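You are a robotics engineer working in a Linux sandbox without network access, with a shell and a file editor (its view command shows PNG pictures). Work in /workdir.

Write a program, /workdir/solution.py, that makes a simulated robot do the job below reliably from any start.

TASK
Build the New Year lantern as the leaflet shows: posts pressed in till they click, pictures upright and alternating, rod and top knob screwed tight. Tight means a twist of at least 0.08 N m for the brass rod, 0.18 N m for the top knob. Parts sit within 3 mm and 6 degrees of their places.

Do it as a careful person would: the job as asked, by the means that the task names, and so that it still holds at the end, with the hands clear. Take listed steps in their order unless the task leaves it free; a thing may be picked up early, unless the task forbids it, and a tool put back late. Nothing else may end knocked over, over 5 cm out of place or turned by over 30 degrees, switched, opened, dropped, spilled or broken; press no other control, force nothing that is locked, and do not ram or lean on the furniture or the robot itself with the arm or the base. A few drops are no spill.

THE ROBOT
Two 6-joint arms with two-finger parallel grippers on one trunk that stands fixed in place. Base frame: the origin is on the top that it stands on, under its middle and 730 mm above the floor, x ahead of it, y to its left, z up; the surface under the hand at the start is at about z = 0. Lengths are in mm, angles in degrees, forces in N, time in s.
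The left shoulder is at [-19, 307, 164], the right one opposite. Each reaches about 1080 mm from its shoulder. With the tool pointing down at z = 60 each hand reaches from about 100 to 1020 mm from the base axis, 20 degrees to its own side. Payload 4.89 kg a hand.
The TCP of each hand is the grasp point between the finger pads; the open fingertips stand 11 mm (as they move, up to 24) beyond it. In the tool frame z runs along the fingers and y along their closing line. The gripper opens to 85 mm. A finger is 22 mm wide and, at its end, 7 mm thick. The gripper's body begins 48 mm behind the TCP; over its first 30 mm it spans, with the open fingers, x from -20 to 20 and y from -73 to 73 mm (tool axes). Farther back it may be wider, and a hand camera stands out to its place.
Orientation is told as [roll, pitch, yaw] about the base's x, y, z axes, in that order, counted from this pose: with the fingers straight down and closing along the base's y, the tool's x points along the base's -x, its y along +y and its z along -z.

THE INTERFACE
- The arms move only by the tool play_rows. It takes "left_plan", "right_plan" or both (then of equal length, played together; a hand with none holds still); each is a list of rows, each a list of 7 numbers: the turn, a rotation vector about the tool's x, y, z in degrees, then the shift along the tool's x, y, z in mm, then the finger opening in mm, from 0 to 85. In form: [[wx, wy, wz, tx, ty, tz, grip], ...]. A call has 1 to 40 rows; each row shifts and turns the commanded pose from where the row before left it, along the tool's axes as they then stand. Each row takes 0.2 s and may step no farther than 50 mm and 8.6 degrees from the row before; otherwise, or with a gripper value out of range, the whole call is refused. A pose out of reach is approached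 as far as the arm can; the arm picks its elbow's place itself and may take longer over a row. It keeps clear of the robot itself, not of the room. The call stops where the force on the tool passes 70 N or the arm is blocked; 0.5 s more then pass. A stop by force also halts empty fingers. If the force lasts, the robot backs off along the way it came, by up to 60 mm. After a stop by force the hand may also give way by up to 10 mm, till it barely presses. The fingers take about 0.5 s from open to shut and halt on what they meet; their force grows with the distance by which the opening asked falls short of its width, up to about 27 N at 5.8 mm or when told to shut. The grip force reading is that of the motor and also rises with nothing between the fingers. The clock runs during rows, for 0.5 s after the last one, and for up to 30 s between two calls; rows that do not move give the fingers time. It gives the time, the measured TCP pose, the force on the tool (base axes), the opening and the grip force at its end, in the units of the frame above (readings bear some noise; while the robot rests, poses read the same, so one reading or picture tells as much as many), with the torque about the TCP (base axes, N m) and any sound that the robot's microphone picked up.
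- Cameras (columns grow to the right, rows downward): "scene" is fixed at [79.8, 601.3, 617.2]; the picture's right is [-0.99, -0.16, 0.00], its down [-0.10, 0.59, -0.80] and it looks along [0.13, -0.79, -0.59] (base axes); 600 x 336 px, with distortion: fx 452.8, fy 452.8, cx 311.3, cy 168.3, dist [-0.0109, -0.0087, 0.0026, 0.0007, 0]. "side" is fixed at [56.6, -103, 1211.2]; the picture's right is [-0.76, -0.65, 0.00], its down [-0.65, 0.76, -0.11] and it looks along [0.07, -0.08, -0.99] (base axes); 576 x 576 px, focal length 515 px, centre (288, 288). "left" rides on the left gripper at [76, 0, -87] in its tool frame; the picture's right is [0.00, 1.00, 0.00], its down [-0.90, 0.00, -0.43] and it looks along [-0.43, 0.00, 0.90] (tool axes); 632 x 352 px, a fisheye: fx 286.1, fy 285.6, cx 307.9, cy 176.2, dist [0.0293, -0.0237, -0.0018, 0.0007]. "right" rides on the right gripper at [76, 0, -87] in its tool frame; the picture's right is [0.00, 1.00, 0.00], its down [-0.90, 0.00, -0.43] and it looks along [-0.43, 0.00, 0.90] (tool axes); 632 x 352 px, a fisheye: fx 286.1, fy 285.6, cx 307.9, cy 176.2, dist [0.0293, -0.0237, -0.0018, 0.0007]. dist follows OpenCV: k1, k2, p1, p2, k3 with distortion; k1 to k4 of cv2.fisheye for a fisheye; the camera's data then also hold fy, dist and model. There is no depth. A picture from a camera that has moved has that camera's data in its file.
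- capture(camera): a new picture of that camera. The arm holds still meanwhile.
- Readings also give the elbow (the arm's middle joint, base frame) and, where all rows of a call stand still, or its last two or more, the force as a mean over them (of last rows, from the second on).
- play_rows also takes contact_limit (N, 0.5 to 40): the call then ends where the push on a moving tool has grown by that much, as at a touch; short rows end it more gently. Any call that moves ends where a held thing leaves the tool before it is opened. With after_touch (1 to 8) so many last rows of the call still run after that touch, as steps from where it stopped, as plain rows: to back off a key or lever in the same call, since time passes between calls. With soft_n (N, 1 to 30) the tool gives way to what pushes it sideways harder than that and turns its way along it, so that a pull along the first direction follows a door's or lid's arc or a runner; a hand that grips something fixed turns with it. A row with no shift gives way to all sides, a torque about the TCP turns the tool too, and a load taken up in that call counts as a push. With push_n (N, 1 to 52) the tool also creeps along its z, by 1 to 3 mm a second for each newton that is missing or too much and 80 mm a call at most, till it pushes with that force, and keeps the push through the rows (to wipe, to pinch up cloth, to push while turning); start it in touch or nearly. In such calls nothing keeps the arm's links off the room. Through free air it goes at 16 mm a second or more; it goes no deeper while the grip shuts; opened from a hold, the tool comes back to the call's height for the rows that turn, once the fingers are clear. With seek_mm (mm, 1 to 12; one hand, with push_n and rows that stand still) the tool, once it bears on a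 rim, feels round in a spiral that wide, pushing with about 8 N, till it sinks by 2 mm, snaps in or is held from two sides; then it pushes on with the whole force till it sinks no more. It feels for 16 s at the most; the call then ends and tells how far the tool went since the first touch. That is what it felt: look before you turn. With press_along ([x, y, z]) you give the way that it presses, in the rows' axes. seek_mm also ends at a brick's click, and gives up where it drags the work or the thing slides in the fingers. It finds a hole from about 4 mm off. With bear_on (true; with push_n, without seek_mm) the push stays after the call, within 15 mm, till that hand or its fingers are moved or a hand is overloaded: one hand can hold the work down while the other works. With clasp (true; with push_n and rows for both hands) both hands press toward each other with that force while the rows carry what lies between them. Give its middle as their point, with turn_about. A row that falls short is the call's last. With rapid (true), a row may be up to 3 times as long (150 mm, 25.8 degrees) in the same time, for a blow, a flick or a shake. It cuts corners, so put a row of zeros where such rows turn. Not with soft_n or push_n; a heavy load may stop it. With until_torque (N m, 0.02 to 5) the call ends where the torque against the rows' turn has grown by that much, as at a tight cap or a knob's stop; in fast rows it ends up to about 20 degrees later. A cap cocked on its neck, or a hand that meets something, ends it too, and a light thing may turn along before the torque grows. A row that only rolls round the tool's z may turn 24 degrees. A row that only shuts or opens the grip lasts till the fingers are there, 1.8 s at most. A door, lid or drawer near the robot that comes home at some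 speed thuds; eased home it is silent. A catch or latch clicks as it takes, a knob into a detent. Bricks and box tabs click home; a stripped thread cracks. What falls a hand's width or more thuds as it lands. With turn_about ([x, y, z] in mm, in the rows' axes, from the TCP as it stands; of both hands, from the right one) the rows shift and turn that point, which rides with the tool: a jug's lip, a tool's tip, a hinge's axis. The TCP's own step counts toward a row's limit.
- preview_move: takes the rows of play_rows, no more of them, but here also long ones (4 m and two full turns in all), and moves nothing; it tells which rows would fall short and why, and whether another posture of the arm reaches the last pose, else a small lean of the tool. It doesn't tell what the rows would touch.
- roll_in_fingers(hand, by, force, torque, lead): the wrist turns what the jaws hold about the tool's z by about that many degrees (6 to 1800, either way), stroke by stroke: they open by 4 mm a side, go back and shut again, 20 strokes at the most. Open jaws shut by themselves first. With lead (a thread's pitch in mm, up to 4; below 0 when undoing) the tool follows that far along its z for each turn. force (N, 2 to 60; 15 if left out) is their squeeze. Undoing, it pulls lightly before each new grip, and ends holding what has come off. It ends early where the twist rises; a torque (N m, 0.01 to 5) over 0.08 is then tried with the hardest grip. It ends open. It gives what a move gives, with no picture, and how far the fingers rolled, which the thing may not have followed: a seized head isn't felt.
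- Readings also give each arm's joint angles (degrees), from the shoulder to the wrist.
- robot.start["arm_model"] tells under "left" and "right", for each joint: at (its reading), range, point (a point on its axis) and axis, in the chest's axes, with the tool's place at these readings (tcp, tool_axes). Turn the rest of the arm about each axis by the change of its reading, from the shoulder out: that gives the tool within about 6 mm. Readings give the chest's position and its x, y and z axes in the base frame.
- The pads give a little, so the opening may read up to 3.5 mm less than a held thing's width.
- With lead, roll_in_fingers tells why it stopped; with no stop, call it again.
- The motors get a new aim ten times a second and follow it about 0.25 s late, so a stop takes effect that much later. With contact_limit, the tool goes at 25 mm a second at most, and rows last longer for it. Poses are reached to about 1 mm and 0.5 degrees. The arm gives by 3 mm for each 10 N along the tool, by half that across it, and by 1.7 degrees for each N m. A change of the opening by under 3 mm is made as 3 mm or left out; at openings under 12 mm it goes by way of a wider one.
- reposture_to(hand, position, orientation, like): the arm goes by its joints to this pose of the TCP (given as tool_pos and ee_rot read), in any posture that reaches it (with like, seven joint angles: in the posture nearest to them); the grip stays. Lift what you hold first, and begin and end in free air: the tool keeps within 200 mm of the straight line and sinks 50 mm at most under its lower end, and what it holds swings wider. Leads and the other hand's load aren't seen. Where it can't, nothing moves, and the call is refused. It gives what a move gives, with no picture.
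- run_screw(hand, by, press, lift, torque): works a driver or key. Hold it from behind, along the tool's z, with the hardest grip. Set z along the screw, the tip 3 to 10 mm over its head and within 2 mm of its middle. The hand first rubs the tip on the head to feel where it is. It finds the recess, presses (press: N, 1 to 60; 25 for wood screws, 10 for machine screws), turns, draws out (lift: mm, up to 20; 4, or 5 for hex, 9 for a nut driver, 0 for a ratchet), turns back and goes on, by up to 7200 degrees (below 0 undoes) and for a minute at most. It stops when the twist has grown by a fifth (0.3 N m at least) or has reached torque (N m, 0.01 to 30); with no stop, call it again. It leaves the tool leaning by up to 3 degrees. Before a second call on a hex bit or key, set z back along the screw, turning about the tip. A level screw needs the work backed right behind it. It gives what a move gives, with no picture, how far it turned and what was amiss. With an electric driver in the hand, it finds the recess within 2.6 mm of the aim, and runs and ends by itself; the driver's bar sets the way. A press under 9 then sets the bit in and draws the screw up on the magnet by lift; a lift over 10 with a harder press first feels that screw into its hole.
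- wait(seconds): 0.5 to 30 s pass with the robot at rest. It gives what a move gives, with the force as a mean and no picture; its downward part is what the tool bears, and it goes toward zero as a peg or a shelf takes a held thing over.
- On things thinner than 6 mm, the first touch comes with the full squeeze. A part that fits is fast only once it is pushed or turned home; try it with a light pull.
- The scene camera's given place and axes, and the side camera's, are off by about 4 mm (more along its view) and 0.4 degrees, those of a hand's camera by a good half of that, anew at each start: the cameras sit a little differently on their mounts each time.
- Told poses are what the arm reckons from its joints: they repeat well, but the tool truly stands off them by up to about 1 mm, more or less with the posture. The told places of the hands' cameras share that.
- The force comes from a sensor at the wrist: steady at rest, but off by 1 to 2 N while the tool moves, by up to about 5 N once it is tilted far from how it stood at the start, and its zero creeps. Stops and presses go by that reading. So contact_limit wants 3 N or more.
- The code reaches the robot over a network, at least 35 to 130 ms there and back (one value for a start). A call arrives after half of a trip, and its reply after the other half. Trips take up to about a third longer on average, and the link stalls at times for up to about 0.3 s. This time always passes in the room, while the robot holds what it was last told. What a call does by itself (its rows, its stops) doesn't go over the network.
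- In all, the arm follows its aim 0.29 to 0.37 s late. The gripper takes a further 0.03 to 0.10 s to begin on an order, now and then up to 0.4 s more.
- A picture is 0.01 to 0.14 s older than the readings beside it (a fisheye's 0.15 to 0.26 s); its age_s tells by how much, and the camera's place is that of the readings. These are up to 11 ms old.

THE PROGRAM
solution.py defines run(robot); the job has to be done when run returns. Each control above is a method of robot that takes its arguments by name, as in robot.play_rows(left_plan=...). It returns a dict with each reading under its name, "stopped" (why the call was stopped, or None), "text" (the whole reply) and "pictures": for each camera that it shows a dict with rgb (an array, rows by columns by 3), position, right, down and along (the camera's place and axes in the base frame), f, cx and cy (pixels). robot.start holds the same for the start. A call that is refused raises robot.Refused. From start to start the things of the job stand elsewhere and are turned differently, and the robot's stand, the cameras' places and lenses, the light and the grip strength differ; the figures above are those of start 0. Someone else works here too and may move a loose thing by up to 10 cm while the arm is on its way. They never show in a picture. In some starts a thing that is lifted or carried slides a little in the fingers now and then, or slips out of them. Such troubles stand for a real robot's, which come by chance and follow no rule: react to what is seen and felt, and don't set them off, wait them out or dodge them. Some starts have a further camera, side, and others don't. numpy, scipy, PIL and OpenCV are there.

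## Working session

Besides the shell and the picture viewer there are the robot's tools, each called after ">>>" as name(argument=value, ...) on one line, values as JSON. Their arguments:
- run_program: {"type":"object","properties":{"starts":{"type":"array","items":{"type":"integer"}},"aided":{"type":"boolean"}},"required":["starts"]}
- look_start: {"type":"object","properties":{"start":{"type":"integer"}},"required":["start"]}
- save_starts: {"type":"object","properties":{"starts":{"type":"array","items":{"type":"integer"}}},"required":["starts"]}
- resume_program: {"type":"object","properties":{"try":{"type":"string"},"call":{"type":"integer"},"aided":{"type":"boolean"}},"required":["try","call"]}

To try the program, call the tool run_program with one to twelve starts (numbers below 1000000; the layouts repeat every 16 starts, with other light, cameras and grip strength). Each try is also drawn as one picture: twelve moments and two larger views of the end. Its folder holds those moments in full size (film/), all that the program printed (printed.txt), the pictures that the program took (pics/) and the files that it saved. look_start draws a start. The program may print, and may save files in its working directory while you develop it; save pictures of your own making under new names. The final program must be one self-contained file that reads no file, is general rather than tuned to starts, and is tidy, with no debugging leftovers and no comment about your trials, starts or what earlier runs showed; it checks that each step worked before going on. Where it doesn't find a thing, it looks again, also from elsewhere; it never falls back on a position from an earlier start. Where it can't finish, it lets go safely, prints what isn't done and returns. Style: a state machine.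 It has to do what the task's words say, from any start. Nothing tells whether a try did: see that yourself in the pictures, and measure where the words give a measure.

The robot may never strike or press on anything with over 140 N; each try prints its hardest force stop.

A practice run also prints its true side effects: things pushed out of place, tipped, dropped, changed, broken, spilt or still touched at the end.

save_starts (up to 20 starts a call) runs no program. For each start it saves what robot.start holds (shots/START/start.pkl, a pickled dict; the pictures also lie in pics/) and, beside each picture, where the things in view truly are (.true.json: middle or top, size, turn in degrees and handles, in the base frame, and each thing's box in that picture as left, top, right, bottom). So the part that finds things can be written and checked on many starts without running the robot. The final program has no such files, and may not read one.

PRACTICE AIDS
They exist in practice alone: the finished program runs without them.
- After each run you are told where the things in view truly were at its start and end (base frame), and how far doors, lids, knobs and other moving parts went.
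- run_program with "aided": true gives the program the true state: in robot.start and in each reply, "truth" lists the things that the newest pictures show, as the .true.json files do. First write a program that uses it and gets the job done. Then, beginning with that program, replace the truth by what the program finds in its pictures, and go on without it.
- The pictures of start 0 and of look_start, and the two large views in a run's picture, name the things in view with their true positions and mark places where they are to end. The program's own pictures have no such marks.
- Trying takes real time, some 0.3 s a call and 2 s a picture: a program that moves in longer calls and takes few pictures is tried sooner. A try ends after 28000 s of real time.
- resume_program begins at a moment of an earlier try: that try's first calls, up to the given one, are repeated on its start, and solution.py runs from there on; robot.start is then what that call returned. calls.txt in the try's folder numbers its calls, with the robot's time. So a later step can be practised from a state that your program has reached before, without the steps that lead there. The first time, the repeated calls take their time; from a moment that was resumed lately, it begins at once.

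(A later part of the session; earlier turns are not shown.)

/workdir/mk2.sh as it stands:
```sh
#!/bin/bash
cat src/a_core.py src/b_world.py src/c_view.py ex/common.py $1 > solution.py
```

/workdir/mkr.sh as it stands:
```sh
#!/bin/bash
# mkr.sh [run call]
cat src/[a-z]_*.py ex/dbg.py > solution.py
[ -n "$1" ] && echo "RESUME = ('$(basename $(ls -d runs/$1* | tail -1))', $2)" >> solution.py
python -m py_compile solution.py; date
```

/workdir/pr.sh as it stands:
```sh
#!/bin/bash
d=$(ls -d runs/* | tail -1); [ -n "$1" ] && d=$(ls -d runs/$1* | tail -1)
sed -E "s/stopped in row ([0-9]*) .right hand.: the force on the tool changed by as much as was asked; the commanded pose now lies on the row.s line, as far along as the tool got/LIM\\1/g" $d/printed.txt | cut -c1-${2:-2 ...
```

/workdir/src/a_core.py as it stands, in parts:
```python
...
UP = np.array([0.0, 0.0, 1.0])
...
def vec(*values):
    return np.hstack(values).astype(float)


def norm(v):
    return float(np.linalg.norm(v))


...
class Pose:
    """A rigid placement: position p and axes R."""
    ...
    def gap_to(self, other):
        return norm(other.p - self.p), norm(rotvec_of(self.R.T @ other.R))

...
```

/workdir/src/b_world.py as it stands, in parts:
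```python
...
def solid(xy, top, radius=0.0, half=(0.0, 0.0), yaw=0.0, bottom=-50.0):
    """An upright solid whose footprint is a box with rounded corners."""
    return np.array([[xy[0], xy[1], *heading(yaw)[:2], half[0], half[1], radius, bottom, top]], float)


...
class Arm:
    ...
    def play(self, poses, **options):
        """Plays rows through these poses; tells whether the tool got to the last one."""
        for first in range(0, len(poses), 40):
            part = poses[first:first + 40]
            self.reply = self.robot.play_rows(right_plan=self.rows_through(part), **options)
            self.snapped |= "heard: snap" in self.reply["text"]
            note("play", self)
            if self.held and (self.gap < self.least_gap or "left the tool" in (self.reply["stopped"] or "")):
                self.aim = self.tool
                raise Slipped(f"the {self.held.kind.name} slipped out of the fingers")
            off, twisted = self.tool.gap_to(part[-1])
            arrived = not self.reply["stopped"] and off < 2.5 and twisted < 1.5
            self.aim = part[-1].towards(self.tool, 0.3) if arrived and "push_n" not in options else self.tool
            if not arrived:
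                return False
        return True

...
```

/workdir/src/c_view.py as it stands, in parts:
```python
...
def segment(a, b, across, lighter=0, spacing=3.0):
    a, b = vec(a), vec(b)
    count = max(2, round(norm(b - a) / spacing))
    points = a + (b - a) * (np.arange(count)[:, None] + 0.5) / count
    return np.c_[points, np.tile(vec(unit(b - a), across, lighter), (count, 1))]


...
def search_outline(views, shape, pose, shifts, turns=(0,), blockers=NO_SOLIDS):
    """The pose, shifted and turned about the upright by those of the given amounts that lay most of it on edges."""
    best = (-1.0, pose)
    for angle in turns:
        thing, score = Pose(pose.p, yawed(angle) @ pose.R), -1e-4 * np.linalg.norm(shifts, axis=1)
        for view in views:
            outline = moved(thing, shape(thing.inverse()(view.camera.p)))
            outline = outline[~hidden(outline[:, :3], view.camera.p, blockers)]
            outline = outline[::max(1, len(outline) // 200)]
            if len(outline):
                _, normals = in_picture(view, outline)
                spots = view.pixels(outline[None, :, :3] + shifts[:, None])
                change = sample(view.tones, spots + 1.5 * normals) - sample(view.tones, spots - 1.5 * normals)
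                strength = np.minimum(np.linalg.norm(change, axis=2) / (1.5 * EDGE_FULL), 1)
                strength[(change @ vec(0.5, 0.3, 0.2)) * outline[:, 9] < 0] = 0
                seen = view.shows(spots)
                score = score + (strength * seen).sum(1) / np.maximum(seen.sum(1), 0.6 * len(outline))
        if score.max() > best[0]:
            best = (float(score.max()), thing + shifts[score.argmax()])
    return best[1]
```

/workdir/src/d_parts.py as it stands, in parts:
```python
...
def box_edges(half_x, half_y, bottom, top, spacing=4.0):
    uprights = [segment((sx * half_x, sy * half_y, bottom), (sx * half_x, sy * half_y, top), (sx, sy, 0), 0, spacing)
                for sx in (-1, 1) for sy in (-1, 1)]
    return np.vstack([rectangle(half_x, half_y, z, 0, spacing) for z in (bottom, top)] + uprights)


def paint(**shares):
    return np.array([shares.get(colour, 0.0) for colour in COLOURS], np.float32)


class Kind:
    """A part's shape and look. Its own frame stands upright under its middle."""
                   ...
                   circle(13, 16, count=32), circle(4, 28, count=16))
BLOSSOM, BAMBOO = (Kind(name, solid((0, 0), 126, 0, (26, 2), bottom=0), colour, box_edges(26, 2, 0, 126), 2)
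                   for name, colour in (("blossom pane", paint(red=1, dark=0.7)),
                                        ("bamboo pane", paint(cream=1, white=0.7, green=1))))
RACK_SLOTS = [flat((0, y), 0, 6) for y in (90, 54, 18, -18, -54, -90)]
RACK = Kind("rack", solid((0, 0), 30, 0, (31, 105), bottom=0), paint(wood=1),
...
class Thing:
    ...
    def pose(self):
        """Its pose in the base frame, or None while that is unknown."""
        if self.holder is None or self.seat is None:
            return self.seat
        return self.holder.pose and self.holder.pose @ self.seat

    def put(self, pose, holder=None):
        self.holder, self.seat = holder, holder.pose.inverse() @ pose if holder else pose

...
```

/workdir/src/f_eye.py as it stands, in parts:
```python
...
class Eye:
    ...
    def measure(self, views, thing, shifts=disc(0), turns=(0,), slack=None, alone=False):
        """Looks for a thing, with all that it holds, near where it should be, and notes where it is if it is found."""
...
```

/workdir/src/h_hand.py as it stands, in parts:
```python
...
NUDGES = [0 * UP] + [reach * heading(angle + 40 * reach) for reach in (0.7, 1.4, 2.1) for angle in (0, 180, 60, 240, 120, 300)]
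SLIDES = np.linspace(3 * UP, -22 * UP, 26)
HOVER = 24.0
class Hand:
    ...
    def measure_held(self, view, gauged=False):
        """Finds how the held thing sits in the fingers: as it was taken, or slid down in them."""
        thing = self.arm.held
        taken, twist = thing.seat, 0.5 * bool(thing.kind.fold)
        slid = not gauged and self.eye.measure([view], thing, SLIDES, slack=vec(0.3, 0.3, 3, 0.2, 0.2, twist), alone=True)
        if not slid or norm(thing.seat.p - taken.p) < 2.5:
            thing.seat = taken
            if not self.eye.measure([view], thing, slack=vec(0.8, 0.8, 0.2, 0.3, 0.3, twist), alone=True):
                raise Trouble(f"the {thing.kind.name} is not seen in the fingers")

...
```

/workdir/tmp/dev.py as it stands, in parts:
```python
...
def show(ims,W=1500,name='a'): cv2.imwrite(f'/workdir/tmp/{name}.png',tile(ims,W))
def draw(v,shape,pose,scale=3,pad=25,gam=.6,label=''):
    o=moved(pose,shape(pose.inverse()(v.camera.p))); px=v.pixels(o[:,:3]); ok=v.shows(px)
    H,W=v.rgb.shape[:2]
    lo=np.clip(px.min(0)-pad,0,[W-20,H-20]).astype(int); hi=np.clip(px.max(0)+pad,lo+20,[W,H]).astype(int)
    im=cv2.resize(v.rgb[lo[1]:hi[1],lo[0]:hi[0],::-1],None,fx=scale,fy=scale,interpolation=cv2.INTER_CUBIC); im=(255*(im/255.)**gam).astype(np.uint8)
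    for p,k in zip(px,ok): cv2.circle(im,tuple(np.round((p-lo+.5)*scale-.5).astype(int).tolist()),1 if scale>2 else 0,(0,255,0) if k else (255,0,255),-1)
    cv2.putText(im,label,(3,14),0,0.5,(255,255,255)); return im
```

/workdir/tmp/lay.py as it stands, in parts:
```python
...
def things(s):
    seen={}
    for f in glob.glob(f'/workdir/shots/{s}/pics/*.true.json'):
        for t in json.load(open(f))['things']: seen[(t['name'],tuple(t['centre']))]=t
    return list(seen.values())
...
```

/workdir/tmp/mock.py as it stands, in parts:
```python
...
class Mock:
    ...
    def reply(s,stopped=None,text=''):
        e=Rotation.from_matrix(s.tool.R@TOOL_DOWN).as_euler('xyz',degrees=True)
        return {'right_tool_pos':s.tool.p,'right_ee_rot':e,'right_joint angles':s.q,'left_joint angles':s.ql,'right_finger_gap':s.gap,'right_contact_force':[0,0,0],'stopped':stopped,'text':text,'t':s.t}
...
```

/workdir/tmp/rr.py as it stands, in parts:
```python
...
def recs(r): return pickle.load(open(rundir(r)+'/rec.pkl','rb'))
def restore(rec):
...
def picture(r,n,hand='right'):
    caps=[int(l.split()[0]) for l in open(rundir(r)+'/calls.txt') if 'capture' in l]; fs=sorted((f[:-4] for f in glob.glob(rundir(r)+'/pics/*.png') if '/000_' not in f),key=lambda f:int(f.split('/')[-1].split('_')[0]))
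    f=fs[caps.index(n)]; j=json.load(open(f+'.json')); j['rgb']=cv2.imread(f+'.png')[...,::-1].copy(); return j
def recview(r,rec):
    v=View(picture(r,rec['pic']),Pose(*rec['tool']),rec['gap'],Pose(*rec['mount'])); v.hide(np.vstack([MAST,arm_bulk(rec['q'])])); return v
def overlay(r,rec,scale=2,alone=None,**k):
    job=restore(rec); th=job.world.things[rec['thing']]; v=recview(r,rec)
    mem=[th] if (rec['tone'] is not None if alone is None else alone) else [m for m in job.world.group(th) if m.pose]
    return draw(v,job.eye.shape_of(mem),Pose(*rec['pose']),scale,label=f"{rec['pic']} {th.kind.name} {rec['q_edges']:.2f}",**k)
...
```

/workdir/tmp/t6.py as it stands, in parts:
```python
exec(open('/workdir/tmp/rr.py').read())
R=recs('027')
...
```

>>> resume_program(try="027_start2", call=52, aided=true)

```text
start 2: the program ran to its end; ended at 902 s after 280 calls; force stops 0; side effects: none; picture: runs/029_start2/film.png
truly, at the start (base frame, mm): lantern base middle [359.0, -442.0, 19.0], turned -12.0 degrees; light ring middle [366.0, -871.0, 10.0], turned 89.0 degrees; shade tube middle [145.0, -237.0, 35.0], turned 46.0 degrees; lantern crown middle [475.0, -148.0, 5.0], turned -7.0 degrees; blossom pane middle [271.0, -91.0, 69.0], turned 3.0 degrees; blossom pane middle [273.0, -127.0, 69.0], turned 3.0 degrees; blossom pane middle [274.0, -162.0, 69.0], turned 3.0 degrees; bamboo pane middle [276.0, -198.0, 69.0], turned 3.0 degrees; bamboo pane middle [277.0, -234.0, 69.0], turned 3.0 degrees; bamboo pane middle [279.0, -270.0, 69.0], turned 3.0 degrees; lantern roof middle [415.0, -657.0, 28.0], turned -180.0 degrees; jade ring middle [159.0, -602.0, 5.0], turned -76.0 degrees; brass rod middle [243.0, -752.0, 92.0], turned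 180.0 degrees; lantern post middle [222.0, -630.0, 69.0], turned 180.0 degrees; lantern post middle [222.0, -670.0, 69.0], turned 180.0 degrees; lantern post middle [221.0, -710.0, 69.0], turned 180.0 degrees
truly, at the end (base frame, mm): lantern base middle [420.0, -462.0, 19.0], turned -144.0 degrees; light ring middle [420.0, -462.0, 36.0], turned 155.0 degrees; shade tube middle [420.0, -462.0, 71.0], turned -22.0 degrees; lantern crown middle [420.0, -462.0, 121.0], turned -24.0 degrees; blossom pane middle [444.0, -406.0, 77.0], turned -24.0 degrees; blossom pane middle [273.0, -126.0, 69.0], turned 2.0 degrees; blossom pane middle [274.0, -162.0, 69.0], turned 2.0 degrees; bamboo pane middle [276.0, -198.0, 69.0], turned 2.0 degrees; bamboo pane middle [277.0, -234.0, 69.0], turned 2.0 degrees; bamboo pane middle [279.0, -270.0, 69.0], turned 3.0 degrees; lantern roof middle [415.0, -657.0, 28.0], turned -180.0 degrees; jade ring middle [159.0, -602.0, 5.0], turned -76.0 degrees; brass rod middle [420.0, -462.0, 114.0], turned 30.0 degrees; lantern post middle [363.0, -503.0, 74.0], turned 156.0 degrees; lantern post middle [356.0, -433.0, 74.0], turned 49.0 degrees; lantern post middle [476.0, -420.0, 74.0], turned 83.0 degrees
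2  0.7]
[306 863s]   stop: stopped in row 6 (right hand): LIM F [ 0.6 -0.5 -0.3] p [ 445.1 -405.5  259.7]
[306 863s]   lower [-0.   0.1 81. ] F [ 0.6 -0.5 -0.3]
[309 867s]   stop: stopped in row 6 (right hand): LIM F [ 1.  -0.4 -0.3] p [ 444.2 -409.9  259.7]
[309 867s]   lower [-0.5 -0.1 81. ] F [ 1.  -0.4 -0.3]
[313 872s]   stop: stopped in row 8 (right hand): LIM F [ 0.2 -0.6 -0.8] p [ 442.8 -405.8  257.6]
[313 872s]   lower [-0.4  0.7 78.9] F [ 0.2 -0.6 -0.8]
[316 876s]   stop: stopped in row 6 (right hand): LIM F [-1.7  0.1  0.7] p [ 446.4 -408.9  260. ]
[316 876s]   lower [-0.2  0.  81.3] F [-1.7  0.1  0.7]
[322 887s]   stop: stopped in row 25 (right hand): LIM F [ 0.3  0.6 -1.9] p [ 443.3 -407.7  187.4]
[322 887s]   lower [0.3 0.9 8.7] F [ 0.3  0.6 -1.9]
[325 891s]   stop: stopped in row 8 (right hand): LIM F [ 0.9  0.9 -0.6] p [ 443.9 -407.9  183.3]
[325 891s]   lower [0.3 0.3 4.6] F [ 0.9  0.9 -0.6]
[328 895s]   stop: stopped in row 7 (right hand): LIM F [ 0.8  0.1 -1. ] p [ 443.9 -407.9  180.9]
[328 895s]   lower [-0.3 -0.   2.2] F [ 0.8  0.1 -1. ]
[330 898s] check cpu 27
[331 898s]   see base ok q 0.79 tone None moved [ 2.5 -0.1  0. ] -1.7 err [-0.3  0.  -0.5] yaw 0 tilt 0.0/0
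[331 898s]   see blossom pane ok q 1.00 tone 0.95 moved [-0.1  0.   0.5] -0.0 err [ 0.1 -0.5  0.2] yaw 0 tilt 0.2/0
[331 898s]   check blossom pane True 0.5
[331 898s] next_step cpu 27
[331 898s]   move blossom pane [ 272.6 -126.1    6. ] z [-3. -0. -9.] to [ 455.3 -511.    22.4] z [-3. -2. -9.] merit 1.24
[331 898s] fetch cpu 27
Traceback (most recent call last):
  File "solution.py", line 1890, in run
    try: resume(robot) if RESUME else _run(Spy(robot))
         ~~~~~~^^^^^^^
  File "solution.py", line 1888, in resume
    job.work(getattr(job, 'next_step' if rec['state'] == 'fetch' else rec['state']))
    ~~~~~~~~^^^^^^^^^^^^^^^^^^^^^^^^^^^^^^^^^^^^^^^^^^^^^^^^^^^^^^^^^^^^^^^^^^^^^^^^
  File "solution.py", line 1819, in work
    state = state()
  File "solution.py", line 1744, in fetch
    self.hand.approach(part, move.grip, move.way_in)
    ~~~~~~~~~~~~~~~~~~^^^^^^^^^^^^^^^^^^^^^^^^^^^^^^
  File "solution.py", line 1349, in approach
    self.go(thing.pose @ grip.tool + BACK_OFF * way_in)
    ~~~~~~~^^^^^^^^^^^^^^^^^^^^^^^^^^^^^^^^^^^^^^^^^^^^
  File "solution.py", line 1364, in go
    self.arm.travel(tool)
    ~~~~~~~~~~~~~~~^^^^^^
  File "solution.py", line 496, in travel
    raise Trouble("the arm did not get through")
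<run_path>.Trouble: the arm did not get through
```

```bash
cd /workdir; ./pr.sh 029 200 | grep -v "stop: stopped in row [0-9]* (right hand): LIM" | grep -vE "^\[[0-9]+ [0-9]+s\] (next_step|fetch|bring|fit|check) " | cut -c1-150 | head -150
```

```text
[53 0s]   move rod [ 243.7 -753.1    5. ] z [  0.   0. -10.] to [ 421.  -467.9   34. ] z [  0.   0. -10.] merit 0.86
[55 151s]   see stand ok q 0.52 tone None moved [-0.4  0.8  0. ] -1.1 
[55 151s]   see rod ok q 0.43 tone 0.87 moved [0. 0. 0.] 0.0 err [-0.9 -0.3  0.5] yaw 0 tilt 0.0/0
[58 157s]   grasp rod gap 14.1 F [-0.5  0.   1. ] off [ 0.4 -0.4  0.5]
[61 165s]   see rod ok q 0.76 tone 0.77 moved [0.2 0.1 0.4] -0.0 err [-0.6  0.9  0.8] yaw 0 tilt 0.2/0
[61 165s]   see rod ok q 0.73 tone 0.77 moved [ 1.1 -0.1 -0. ] 0.0 err [0.1 0.2 0.4] yaw 0 tilt 0.5/0
[61 165s]   see base ok q 0.94 tone 0.9 moved [-0.5  0.5  0. ] 0.1 err [-0.4  0.7 -0.5] yaw 0 tilt 0.0/0
[63 171s]   lower [ 0.5 -0.7  0.4] F [-0.5 -0.2  0.8]
[65 173s]   see rod ok q 0.81 tone 0.8 moved [ 0.5 -0.  -0. ] 0.0 err [ 0.6 -0.  -0.7] yaw 0 tilt 0.1/0
[67 178s]   lower [ 0.3 -0.8 -0.5] F [-0.4 -1.1  0.1]
[68 239s]   screw None [ 417.9 -465.9  174.2] t: 239.1 left_tool_pos: [47.8, 260.1, 689.7] left_ee_rot: [-0.1, -0.1, -28.1] left_contact_force: [-0.1,
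[69 307s]   screw None [ 417.6 -464.9  169.1] t: 307.3 left_tool_pos: [47.8, 260.1, 689.7] left_ee_rot: [-0.1, -0.1, -28.1] left_contact_force: [-0.5,
[70 355s]   screw the twist at the wrist rose to the torque asked for [ 416.5 -462.7  165.4] t: 355.1 left_tool_pos: [47.8, 260.1, 689.7] left_ee_rot:
[72 357s]   see base ok q 0.92 tone None moved [-3.2  4.8  0. ] -9.7 err [-0.6 -0.5 -0.5] yaw -1 tilt 0.0/0
[72 357s]   see rod ok q 0.88 tone 0.56 moved [ 0.1 -0.3 -1.4] -0.0 err [ 0.  -0.8 -2.2] yaw 0 tilt 0.3/0
[72 357s]   check rod True -1.4
[72 357s]   move light ring [ 366. -874.    0.] z [ 8.  2. -5.] to [ 417.4 -462.5   25.7] z [ 1.  9. -5.] merit 1.16
[74 366s]   see light ring ok q 0.91 tone 0.67 moved [-0.8  2.8  0. ] 0.0 err [-0.8 -0.2  0. ] yaw 0 tilt 0.0/0
[77 372s]   grasp light ring gap 56.0 F [-3.4  3.3  2.5] off [-0.1 -0.1  0.1]
[80 381s]   see light ring ok q 0.79 tone 0.64 moved [-0.2  0.6 -0. ] -0.0 err [-0.3 -0.4 -0.1] yaw 0 tilt 0.2/0
[80 381s]   see light ring ok q 0.81 tone 0.64 moved [-0.2  0.7 -0.1] -0.0 err [-0.3 -0.3 -0.1] yaw 0 tilt 0.3/0
[80 381s]   see base ok q 0.90 tone None moved [-0.5  0.6  0. ] -0.1 err [-1.1  0.1 -0.5] yaw -1 tilt 0.0/0
[85 398s]   lower [ 0.1 -0.6  0.4] F [-2.3  3.3  1.9]
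[88 402s]   see base ok q 0.80 tone None moved [ 0.8 -0.9  0. ] -0.2 err [-0.3 -0.8 -0.5] yaw -1 tilt 0.0/0
[88 402s]   see light ring ok q 0.93 tone 0.95 moved [-0.5  0.   0.9] 0.0 err [ 0.2 -0.8  0.6] yaw 0 tilt 0.2/0
[88 402s]   check light ring True 0.9
[88 402s]   move shade tube [ 146. -238.    0.] z [ 7. -4. -6.] to [ 417.7 -462.8   35.7] z [-1. -8. -6.] merit 1.14
[91 416s]   see shade tube ok q 0.62 tone 0.6 moved [-0.8  1.5  0. ] 0.0 err [0.2 0.5 0. ] yaw 0 tilt 0.0/0
[94 422s]   grasp shade tube gap 53.8 F [-2.6 -0.2  9.2] off [0.3 0.8 0.7]
[97 430s]   see shade tube ok q 0.64 tone 0.59 moved [-0.  -0.2 -1. ] 0.0 err [ 0.4  0.1 -1.6] yaw 0 tilt 0.2/0
[97 430s]   see shade tube ok q 0.58 tone 0.6 moved [ 0.  -0.2 -0.2] 0.0 err [ 0.4  0.1 -0.8] yaw 0 tilt 0.2/0
[97 430s]   see base ok q 0.85 tone None moved [ 1.7 -0.5  0. ] 0.2 err [ 1.4 -1.3 -0.5] yaw -1 tilt 0.0/0
[103 447s]   lower [-0.2  0.   0.3] F [ 2.5 -1.3  3.4]
[106 450s]   see base ok q 0.69 tone None moved [-0.4  0.3  0. ] -0.1 err [ 1.  -1.  -0.5] yaw -1 tilt 0.0/0
[106 450s]   see shade tube ok q 0.59 tone 0.59 moved [ 0.5 -0.  -0.8] -0.0 err [ 0.5 -0.  -1.1] yaw 0 tilt 0.0/0
[106 450s]   check shade tube True -0.8
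[106 450s]   move post [ 263.7 -710.7   10. ] z [  0.   0. -10.] to [ 409.1 -393.7   17.7] z [  0.   0. -10.] merit 1.25
[109 469s]   see stand ok q 0.61 tone None moved [ 1.3 -0.1  0. ] 1.0 
[109 469s]   see post ok q 0.71 tone 0.71 moved [0. 0. 0.] 0.0 err [44.4 -0.4 -0.5] yaw 0 tilt 0.0/0
[112 475s]   grasp post gap 14.1 F [-0.9 -0.1  0.5] off [ 0.  -0.1 -0.1]
[117 495s]   see post ok q 0.76 tone 0.88 moved [0.3 0.4 0.2] -0.0 err [188.  236.7  38.8] yaw 0 tilt 0.2/0
[117 495s]   see post ok q 0.86 tone 0.88 moved [ 0.5  0.4 -0. ] 0.0 err [188.2 236.6  38.6] yaw 0 tilt 0.3/0
[117 495s]   see base ok q 0.82 tone None moved [-1.3  1.2  0. ] 0.2 err [-0.4  0.2 -0.5] yaw -1 tilt 0.0/0
[120 501s]   lower [ 0.5 -0.3 -1.4] F [-0.4 -0.1  0.8]
[121 503s]   lower [ 0.9 -0.5 -1.4] F [-0.7 -0.6  1.2]
[126 513s]   lower [-0.5  0.1 -2.3] F [0.  0.1 1.4]
[127 515s]    heard: snap
[129 517s]   see base ok q 0.73 tone None moved [-0.4 -0.1  0. ] -0.3 err [-0.7  0.1 -0.5] yaw -1 tilt 0.0/0
[129 517s]   see post ok q 0.78 tone 0.96 moved [ 0.1  0.1 -3.7] 0.0 err [185.8 237.5   1.5] yaw 0 tilt 0.2/0
[129 517s]   check post True -3.7
[129 517s]   move post [ 223.4 -710.5   10. ] z [  0.   0. -10.] to [ 472.4 -418.7   17.7] z [  0.   0. -10.] merit 1.29
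[131 528s]   see stand ok q 0.59 tone None moved [-1.1 -0.1  0. ] -2.6 
[131 528s]   see post ok q 0.63 tone 0.86 moved [0. 0. 0.] 0.0 err [ 0.4  0.4 -0.5] yaw 0 tilt 0.0/0
[134 534s]   grasp post gap 14.1 F [-0.9 -0.2  0.6] off [-0.2  0.4 -1. ]
[138 547s]   see post ok q 0.71 tone 0.91 moved [ 0.1 -0.1 -0.1] -0.0 err [ 1.2 -0.3  0.2] yaw 0 tilt 0.2/0
[138 547s]   see post ok q 0.74 tone 0.92 moved [ 0.1 -0.3 -0. ] -0.0 err [ 1.2 -0.4  0.3] yaw 0 tilt 0.2/0
[138 547s]   see base ok q 0.65 tone None moved [0.7 0.1 0. ] 0.4 err [-0.1  0.2 -0.5] yaw -1 tilt 0.0/0
[140 553s]   lower [ 0.3 -0.1 -1.3] F [ 0.  -0.7  0.6]
[141 555s]   lower [ 0.7 -0.4 -1.3] F [ 0.  -0.4  1.5]
[146 564s]   lower [-0.1 -0.  -2.4] F [-0.4  0.3  1.4]
[147 567s]    heard: snap
[149 569s]   see base ok q 0.72 tone None moved [-0.  -0.2  0. ] -0.4 err [-0.1  0.  -0.5] yaw -1 tilt 0.0/0
[149 569s]   see post ok q 0.68 tone 0.99 moved [ 0.1 -0.2 -2.7] -0.0 err [ 0.4 -0.1 -2.5] yaw 0 tilt 0.2/0
[149 569s]   check post True -2.7
[149 569s]   move post [ 265.  -671.4   10. ] z [  0.   0. -10.] to [ 482.8 -488.2   17.7] z [  0.   0. -10.] merit 1.24
[151 580s]   see stand ok q 0.61 tone None moved [-1.2  0.4  0. ] 1.5 
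[151 580s]   see post ok q 0.40 tone 0.72 moved [0. 0. 0.] 0.0 err [42.3 -0.4 -0.5] yaw 0 tilt 0.0/0
[154 586s]   grasp post gap 14.1 F [-0.5 -0.2 -0.1] off [-0.   0.3  0.5]
[158 599s]   see post ok q 0.68 tone 0.98 moved [-0.  -0.1 -1.1] 0.0 err [  9.5 -68.5  32.4] yaw 0 tilt 0.2/0
[158 599s]   see post ok q 0.73 tone 0.98 moved [-0.2 -0.2 -0.1] 0.0 err [  9.1 -68.3  33.4] yaw 0 tilt 0.2/0
[158 599s]   see base ok q 0.70 tone None moved [0.6 0.2 0. ] 0.2 err [ 0.5  0.2 -0.5] yaw -1 tilt 0.0/0
[162 606s]   lower [ 0.2 -0.2 -1.8] F [-0.8 -0.4  2.6]
[163 608s]    heard: snap
[163 608s]   lower [ 0.7 -0.5 -3. ] F [ 0.9 -2.3  0.3]
[166 612s]   see base ok q 0.72 tone None moved [0.3 0.  0. ] 0.1 err [ 0.8  0.3 -0.5] yaw -1 tilt 0.0/0
[166 612s]   see post ok q 0.77 tone 0.97 moved [ 0.3 -0.  -1.9] 0.0 err [ 11.3 -70.1  -1.7] yaw 0 tilt 0.5/0
[166 612s]   check post True -1.9
[166 612s]   move post [ 221.3 -669.8   10. ] z [  0.   0. -10.] to [ 353.8 -435.9   17.7] z [  0.   0. -10.] merit 1.28
[168 620s]   see stand ok q 0.62 tone None moved [-0.6 -0.5  0. ] -0.3 
[168 620s]   see post ok q 0.63 tone 0.83 moved [0. 0. 0.] 0.0 err [-0.2 -0.1 -0.5] yaw 0 tilt 0.0/0
[171 626s]   grasp post gap 14.1 F [-0.6 -0.2 -0.5] off [ 0.2 -0.3  0.2]
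[175 640s]   see post ok q 0.66 tone 0.86 moved [-0.2 -0.2  0.2] 0.0 err [-0.5 -0.4  0.5] yaw 0 tilt 0.1/0
[175 640s]   see post ok q 0.63 tone 0.87 moved [-0.2 -0.4  0. ] -0.0 err [-0.4 -0.6  0.3] yaw 0 tilt 0.0/0
[175 640s]   see base ok q 0.66 tone None moved [-0.8 -1.   0. ] 0.2 err [ 0.  -0.7 -0.5] yaw -0 tilt 0.0/0
[180 649s]   lower [ 0.3 -0.1 -1. ] F [-1.  -0.8  0.5]
[181 651s]    heard: snap
[181 651s]   lower [-0.2 -0.2 -2.1] F [-1.1 -0.7  0.1]
[184 654s]   see base ok q 0.73 tone None moved [-0.2  0.3  0. ] -0.4 err [-0.2 -0.4 -0.5] yaw -1 tilt 0.0/0
[184 654s]   see post ok q 0.71 tone 0.97 moved [-0.3  0.1  0.7] -0.0 err [-0.4 -0.3  0.9] yaw 0 tilt 0.1/0
[184 654s]   check post True 0.7
[184 654s]   move post [ 263.6 -631.    10. ] z [  0.   0. -10.] to [ 427.7 -531.7   17.7] z [  0.   0. -10.] merit 1.23
[186 660s]   see stand ok q 0.55 tone None moved [1.  0.4 0. ] 0.8 
[186 660s]   see post ok q 0.47 tone 0.73 moved [0. 0. 0.] 0.0 err [42.8 -0.3 -0.5] yaw 0 tilt 0.0/0
[189 666s]   grasp post gap 14.1 F [-0.5 -0.8  0.6] off [-0.1 -0.1  0.3]
[193 676s]   see post ok q 0.57 tone 0.96 moved [ 0.1 -0.5  3.4] 0.0 err [ 74.9 -96.3  37.4] yaw 0 tilt 0.2/0
[193 676s]   see base ok q 0.67 tone None moved [0.9 0.3 0. ] 0.1 err [ 0.6 -0.1 -0.5] yaw -1 tilt 0.0/0
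[197 684s]   lower [ 0.2 -0.   1.7] F [-1.  -0.3  0.8]
[198 686s]    heard: snap
[198 686s]   lower [-0.6  0.4  0.6] F [-1.9  0.5  0.2]
[201 689s]   see base ok q 0.70 tone None moved [-0.3  0.1  0. ] 0.1 err [ 0.3  0.  -0.5] yaw -1 tilt 0.0/0
[201 689s]   see post ok q 0.68 tone 0.97 moved [ 0.3 -0.  -1.1] 0.0 err [ 75.9 -94.5  -0.9] yaw 0 tilt 0.3/0
[201 689s]   check post True -1.1
[201 689s]   move post [ 221.8 -630.    10. ] z [  0.   0. -10.] to [ 363.4 -505.4   17.7] z [  0.   0. -10.] merit 1.20
[203 694s]   see stand ok q 0.71 tone None moved [ 1.  -0.1  0. ] 0.2 
[203 694s]   see post ok q 0.66 tone 0.79 moved [0. 0. 0.] 0.0 err [ 1.6 -0.2 -0.5] yaw 0 tilt 0.0/0
[206 700s]   grasp post gap 14.1 F [-0.7 -0.5  0.5] off [-0.  -0.1 -0. ]
[210 710s]   see post ok q 0.92 tone 0.86 moved [-0.3 -0.3 -0.3] -0.0 err [ 0.8 -1.2 -0.6] yaw 0 tilt 0.3/0
[210 710s]   see post ok q 0.89 tone 0.85 moved [-0.6 -0.2 -0. ] -0.0 err [ 0.5 -1.1 -0.3] yaw 0 tilt 0.3/0
[210 710s]   see base ok q 0.72 tone None moved [-0.3 -0.6  0. ] -0.3 err [ 0.  -0.6 -0.5] yaw -1 tilt 0.0/0
[213 716s]   lower [ 0.9 -0.6 -1.6] F [-0.4 -0.5  0.3]
[214 718s]    heard: snap
[214 718s]   lower [-0.5 -0.1 -2.9] F [-0.4 -1.  -2.2]
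[217 721s]   see base ok q 0.76 tone None moved [-0.8  0.4  0. ] -0.3 err [ 0.2 -0.2 -0.5] yaw -0 tilt 0.0/0
[217 721s]   see post ok q 0.81 tone 0.95 moved [-0.2 -0.2  1.4] 0.0 err [-0.3 -0.3  1.6] yaw 0 tilt 0.1/0
[217 721s]   check post True 1.4
[217 721s]   move crown [ 474.3 -147.8    0. ] z [ 3. -6. -7.] to [ 417.2 -462.2  116. ] z [ 1. -7. -7.] merit 1.11
[220 735s]   see crown ok q 0.81 tone 0.77 moved [0.7 0.6 0. ] -0.6 err [-0.   0.7 -0. ] yaw -1 tilt 0.0/0
[223 741s]   grasp crown gap 34.9 F [ 0.7 -0.2  1.8] off [ 0.1 -0.1 -0.1]
[227 756s]   see crown ok q 0.80 tone 0.88 moved [ 0.1 -0.3  0.2] 0.0 err [-0.1  0.1 -0.2] yaw -0 tilt 0.1/0
[227 756s]   see crown ok q 0.79 tone 0.88 moved [-0.  -0.6 -0. ] 0.0 err [-0.2 -0.2 -0.4] yaw -0 tilt 0.2/0
[227 756s]   see base ok q 0.76 tone None moved [0.7 0.3 0. ] 0.2 err [ 0.9  0.1 -0.5] yaw -0 tilt 0.0/0
[229 762s]   lower [ 0.1 -0.5  0.2] F [ 1.3 -1.6  2. ]
[232 766s]   see base ok q 0.79 tone None moved [0.1 0.2 0. ] -0.2 err [ 1.   0.3 -0.5] yaw -0 tilt 0.0/0
[232 766s]   see crown ok q 0.94 tone 0.86 moved [-0.   0.1  0.2] -0.0 err [0.  0.3 0.2] yaw -0 tilt 0.1/0
[232 766s]   check crown True 0.2
[232 766s]   move blossom pane [269.5 -90.9   6. ] z [-3. -0. -9.] to [ 441.  -405.6   22.4] z [-3.  1. -9.] merit 1.28
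[234 771s]   see rack ok q 0.78 tone None moved [0.8 0.8 0. ] -0.6 
[234 771s]   see blossom pane ok q 0.93 tone 0.78 moved [-7.4 -0.2  0. ] -0.1 err [-7.   0.5 -0. ] yaw -1 tilt 0.1/0
[237 777s]   grasp blossom pane gap 3.8 F [ 1.2 -1.   0.5] off [-0.   0.1  0.3]
[241 786s]   see blossom pane ok q 0.86 tone 0.84 moved [ -0.4  -0.1 -23.4] 0.4 err [ -6.9   2.6 -23.3] yaw 0 tilt 0.1/0
[241 786s]   see base ok q 0.82 tone None moved [-0.9 -0.1  0. ] 0.0 err [ 0.2  0.2 -0.5] yaw -0 tilt 0.0/0
[246 794s]   lower [-0.7 -0.1 81.3] F [-1.2  0.3  0.6]
[249 798s]   lower [-0.2 -0.  81.1] F [-1.9  1.   0.4]
[253 802s]   lower [-0.7  0.1 80.7] F [-0.2 -0.1  0.6]
[258 808s]   lower [-0.5 -0.2 80.9] F [0.2 0.  0.3]
[262 813s]   lower [-0.4  0.4 80.8] F [ 1.   0.  -0.2]
[266 817s]   lower [-0.6 -0.1 81.1] F [ 0.2 -0.3  0. ]
[272 824s]   lower [-0.6  0.3 81. ] F [ 0.8 -0.7 -0.2]
[277 830s]   lower [-0.5  0.5 81. ] F [ 0.6 -0.4  0.3]
[280 834s]   lower [-0.2 -0.  80.9] F [-0.1 -0.6  0. ]
[283 837s]   lower [-0.1 -0.1 81. ] F [ 0.6 -1.1  0.2]
[289 844s]   lower [-1.   0.1 81.1] F [-1.5 -0.5 -0.2]
[296 852s]   lower [ 0.1 -0.4 80.9] F [ 1.2 -1.1 -0.1]
[300 856s]   lower [-0.8  0.2 81.2] F [-0.9 -0.2  0.7]
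[306 863s]   lower [-0.   0.1 81. ] F [ 0.6 -0.5 -0.3]
[309 867s]   lower [-0.5 -0.1 81. ] F [ 1.  -0.4 -0.3]
[313 872s]   lower [-0.4  0.7 78.9] F [ 0.2 -0.6 -0.8]
[316 876s]   lower [-0.2  0.  81.3] F [-1.7  0.1  0.7]
[322 887s]   lower [0.3 0.9 8.7] F [ 0.3  0.6 -1.9]
[325 891s]   lower [0.3 0.3 4.6] F [ 0.9  0.9 -0.6]
```

View /workdir/runs/029_start2/film.png

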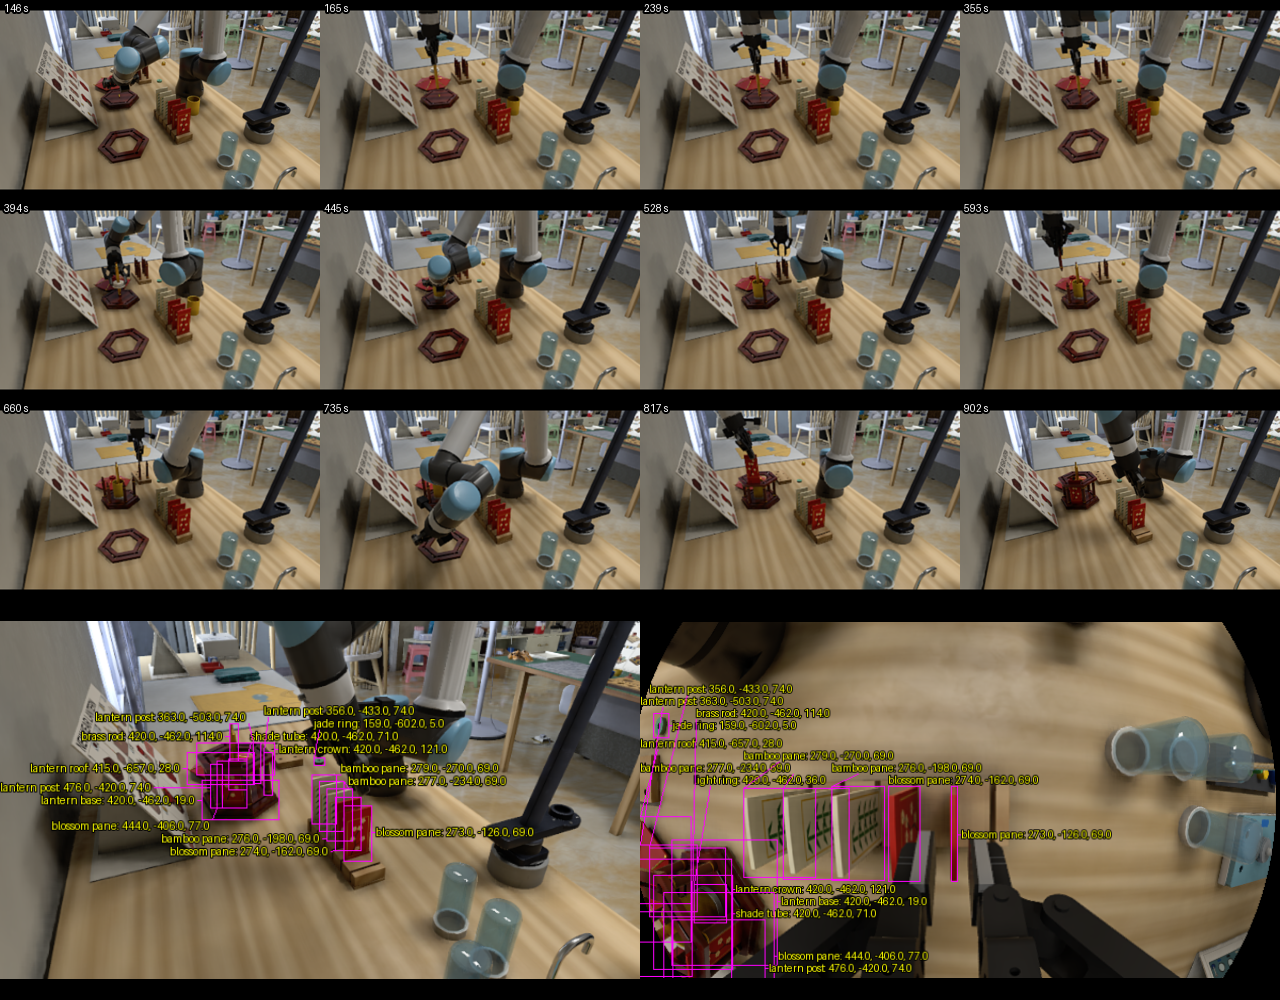

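```bash
cd /workdir && python - <<'E'
p='tmp/rr.py'; s=open(p).read()
s=s.replace("""    f=fs[caps.index(n)];""","""    f=fs[len(fs)-len(caps)+caps.index(n)];""")
open(p,'w').write(s)
E
cat > tmp/t7.py <<'E'
exec(open('/workdir/tmp/rr.py').read())
R=[x for x in recs('029') if x['thing'] is not None and x['pic'] in (234,241,331)]
show([overlay('029',x,3,pad=30) for x in R if x['tone'] is not None]+[cv2.resize(picture('029',241)['rgb'][...,::-1],None,fx=1.3,fy=1.3)],1600)
E
python tmp/t7.py
```

```text
(no output)
```

View /workdir/tmp/a.png

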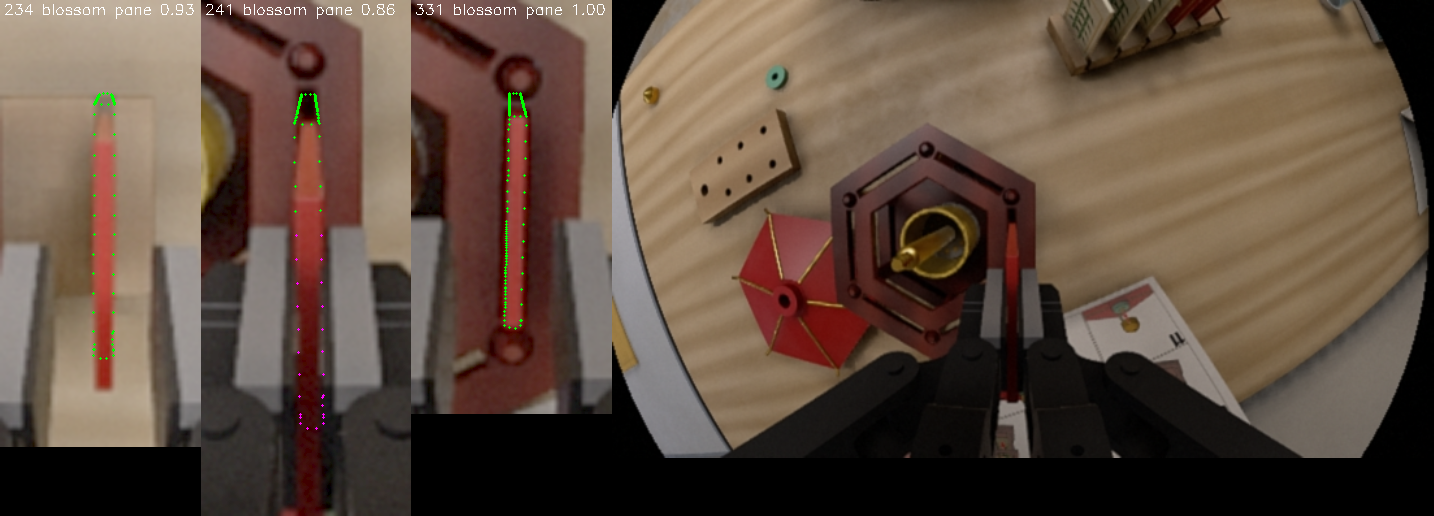

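```bash
cd /workdir && python - <<'E'
p='src/d_parts.py'; s=open(p).read()
old=s[s.index("BLOSSOM, BAMBOO = "):s.index("RACK_SLOTS =")]
s=s.replace(old,'''PANE_EDGES = np.vstack([box_edges(26, 2, 0, 126, 6)] + [segment((x, -1, z), (x, 1, z), (x / 26, 0, 0), spacing=0.17)
                                                        for x in (-26, 26) for z in (0, 126)])
BLOSSOM = Kind("blossom pane", solid((0, 0), 126, 0, (26, 2), bottom=0), paint(red=1, dark=0.7), PANE_EDGES, 2)
BAMBOO = Kind("bamboo pane", BLOSSOM.blocks, paint(cream=1, white=0.7, green=1), PANE_EDGES, 2)
''')
open(p,'w').write(s)
p='src/c_view.py'; s=open(p).read()
s=s.replace("-1e-4 * np.linalg.norm(shifts, axis=1)","-0.06 * lengths / (lengths.max() + 5)")
s=s.replace("    best = (-1.0, pose)\n","    best, lengths = (-1.0, pose), np.linalg.norm(shifts, axis=1)\n")
open(p,'w').write(s)
p='src/b_world.py'; s=open(p).read()
s=s.replace("""            arrived = not self.reply["stopped"] and off < 2.5 and twisted < 1.5
""","""            arrived = not self.reply["stopped"] and off < 2.5 + 0.02 * self.aim.gap_to(part[-1])[0] and twisted < 2
""")
open(p,'w').write(s)
p='src/h_hand.py'; s=open(p).read()
s=s.replace("""        taken, twist = thing.seat, 0.5 * bool(thing.kind.fold)
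""","""        taken, height, twist = thing.seat, thing.pose.p[2], 0.5 * bool(thing.kind.fold)
""")
s=s.replace("if not slid or norm(thing.seat.p - taken.p) < 2.5:","if not slid or thing.pose.p[2] > height - 2.5:")
s=s.replace("SLIDES = np.linspace(3 * UP, -22 * UP, 26)","SLIDES = np.linspace(0 * UP, -20 * UP, 21)")
open(p,'w').write(s)
E
cat > tmp/t7.py <<'E'
exec(open('/workdir/tmp/rr.py').read())
R=[x for x in recs('029') if x['thing'] is not None and x['pic'] in (234,241,331) and x['tone'] is not None]
ims=[]
def note(tag,*a):
    if tag=='measure': print(a[0].kind.name,np.round(a[1].p-a[0].pose.p,2),round(a[2],2),a[3]); ims.append(draw(a[4][0],a[5],a[1],3))
for x in R:
    job=restore(x); th=job.world.things[x['thing']]; v=recview('029',x)
    if th.holder is job.arm:
        th.put(th.pose@Pose((-7,0,0)) if 0 else th.pose+vec(np.sign(th.pose.R[0,0])*th.pose.R[:,0]*7),job.arm); job.hand.measure_held(v)
    else: job.eye.measure([v],th,np.linspace(-7, 7, 15)[:, None] * th.pose.R[:, 0],slack=vec(3, 0.4, 0, 0.5, 0.1, 0.3))
show(ims)
E
python tmp/t7.py; grep -n "off\b" src/b_world.py | head -3
```

```text
blossom pane [-0.31  0.46  0.  ] 0.92 0.9535806218783061
blossom pane [-0.25  0.02  1.33] 1.0 0.9981698334217072
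blossom pane [-0.47  0.08  0.01] 0.99 0.9981813311576844
blossom pane [-0.29  0.12  0.  ] 1.0 0.9508541425069174
236:            off, twisted = self.tool.gap_to(part[-1])
237:            arrived = not self.reply["stopped"] and off < 2.5 + 0.02 * self.aim.gap_to(part[-1])[0] and twisted < 2
244:        off, twisted = self.aim.gap_to(goal)
```

```bash
cd /workdir && ./mkr.sh 029 232
```

```text
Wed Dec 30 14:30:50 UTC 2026
```

>>> resume_program(try="029_start2", call=232, aided=true)

```text
start 2: the program ran to its end; ended at 747 s after 10 calls; force stops 0; side effects: ln pane0 is still touched; picture: runs/030_start2/film.png
truly, at the start (base frame, mm): lantern base middle [359.0, -442.0, 19.0], turned -12.0 degrees; light ring middle [366.0, -871.0, 10.0], turned 89.0 degrees; shade tube middle [145.0, -237.0, 35.0], turned 46.0 degrees; lantern crown middle [475.0, -148.0, 5.0], turned -7.0 degrees; blossom pane middle [271.0, -91.0, 69.0], turned 3.0 degrees; blossom pane middle [273.0, -127.0, 69.0], turned 3.0 degrees; blossom pane middle [274.0, -162.0, 69.0], turned 3.0 degrees; bamboo pane middle [276.0, -198.0, 69.0], turned 3.0 degrees; bamboo pane middle [277.0, -234.0, 69.0], turned 3.0 degrees; bamboo pane middle [279.0, -270.0, 69.0], turned 3.0 degrees; lantern roof middle [415.0, -657.0, 28.0], turned -180.0 degrees; jade ring middle [159.0, -602.0, 5.0], turned -76.0 degrees; brass rod middle [243.0, -752.0, 92.0], turned 180.0 degrees; lantern post middle [222.0, -630.0, 69.0], turned 180.0 degrees; lantern post middle [222.0, -670.0, 69.0], turned 180.0 degrees; lantern post middle [221.0, -710.0, 69.0], turned 180.0 degrees
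truly, at the end (base frame, mm): lantern base middle [418.0, -467.0, 19.0], turned -13.0 degrees; light ring middle [366.0, -871.0, 10.0], turned 89.0 degrees; shade tube middle [145.0, -237.0, 35.0], turned 46.0 degrees; lantern crown middle [475.0, -148.0, 5.0], turned -7.0 degrees; blossom pane middle [440.0, -406.0, 213.0], turned -22.0 degrees; blossom pane middle [273.0, -127.0, 69.0], turned 3.0 degrees; blossom pane middle [274.0, -162.0, 69.0], turned 3.0 degrees; bamboo pane middle [276.0, -198.0, 69.0], turned 3.0 degrees; bamboo pane middle [277.0, -234.0, 69.0], turned 3.0 degrees; bamboo pane middle [279.0, -270.0, 69.0], turned 3.0 degrees; lantern roof middle [415.0, -657.0, 28.0], turned -180.0 degrees; jade ring middle [159.0, -602.0, 5.0], turned -76.0 degrees; brass rod middle [418.0, -467.0, 114.0], turned 167.0 degrees; lantern post middle [222.0, -630.0, 69.0], turned 180.0 degrees; lantern post middle [222.0, -670.0, 69.0], turned 180.0 degrees; lantern post middle [221.0, -710.0, 69.0], turned 180.0 degrees
[233 0s] next_step cpu 1
[233 0s]   move blossom pane [269.5 -90.9   6. ] z [-3. -0. -9.] to [ 441.  -405.6   22.4] z [-3.  1. -9.] merit 1.28
[233 0s] fetch cpu 1
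[235 732s]   see rack ok q 0.76 tone None moved [0.6 0.3 0. ] -0.6 
[235 732s]   see blossom pane ok q 1.00 tone 0.96 moved [-0.2  0.4  0. ] -0.4 err [-0.1  0.6 -0. ] yaw -1 tilt 0.2/0
[238 738s]   grasp blossom pane gap 3.8 F [ 0.5 -1.8  0.2] off [ 0.2 -0.  -0.1]
[239 740s] bring cpu 1
[242 747s]   see blossom pane ok q 1.00 tone 1.0 moved [ 0.  -0.1  2.3] 0.1 err [ 1.1 -0.   2. ] yaw -0 tilt 0.4/0
[242 747s]   see blossom pane ok q 0.99 tone 1.0 moved [ 0.  -0.2  0. ] 0.0 err [ 1.2 -0.1 -0.3] yaw -0 tilt 0.5/0
[242 747s]   see base NO q 0.29 tone None moved [-0.  -5.5  0. ] 4.6 err [-0.  -0.2 -0.5] yaw -5 tilt 0.0/0
Traceback (most recent call last):
  File "solution.py", line 1891, in run
    try: resume(robot) if RESUME else _run(Spy(robot))
         ~~~~~~^^^^^^^
  File "solution.py", line 1889, in resume
    job.work(getattr(job, 'next_step' if rec['state'] == 'fetch' else rec['state']))
    ~~~~~~~~^^^^^^^^^^^^^^^^^^^^^^^^^^^^^^^^^^^^^^^^^^^^^^^^^^^^^^^^^^^^^^^^^^^^^^^^
  File "solution.py", line 1820, in work
    state = state()
  File "solution.py", line 1765, in bring
    self.measure_lantern(view)
    ~~~~~~~~~~~~~~~~~~~~^^^^^^
  File "solution.py", line 1753, in measure_lantern
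    raise Missing(self.base)
<run_path>.Missing: the base is not where it was
```

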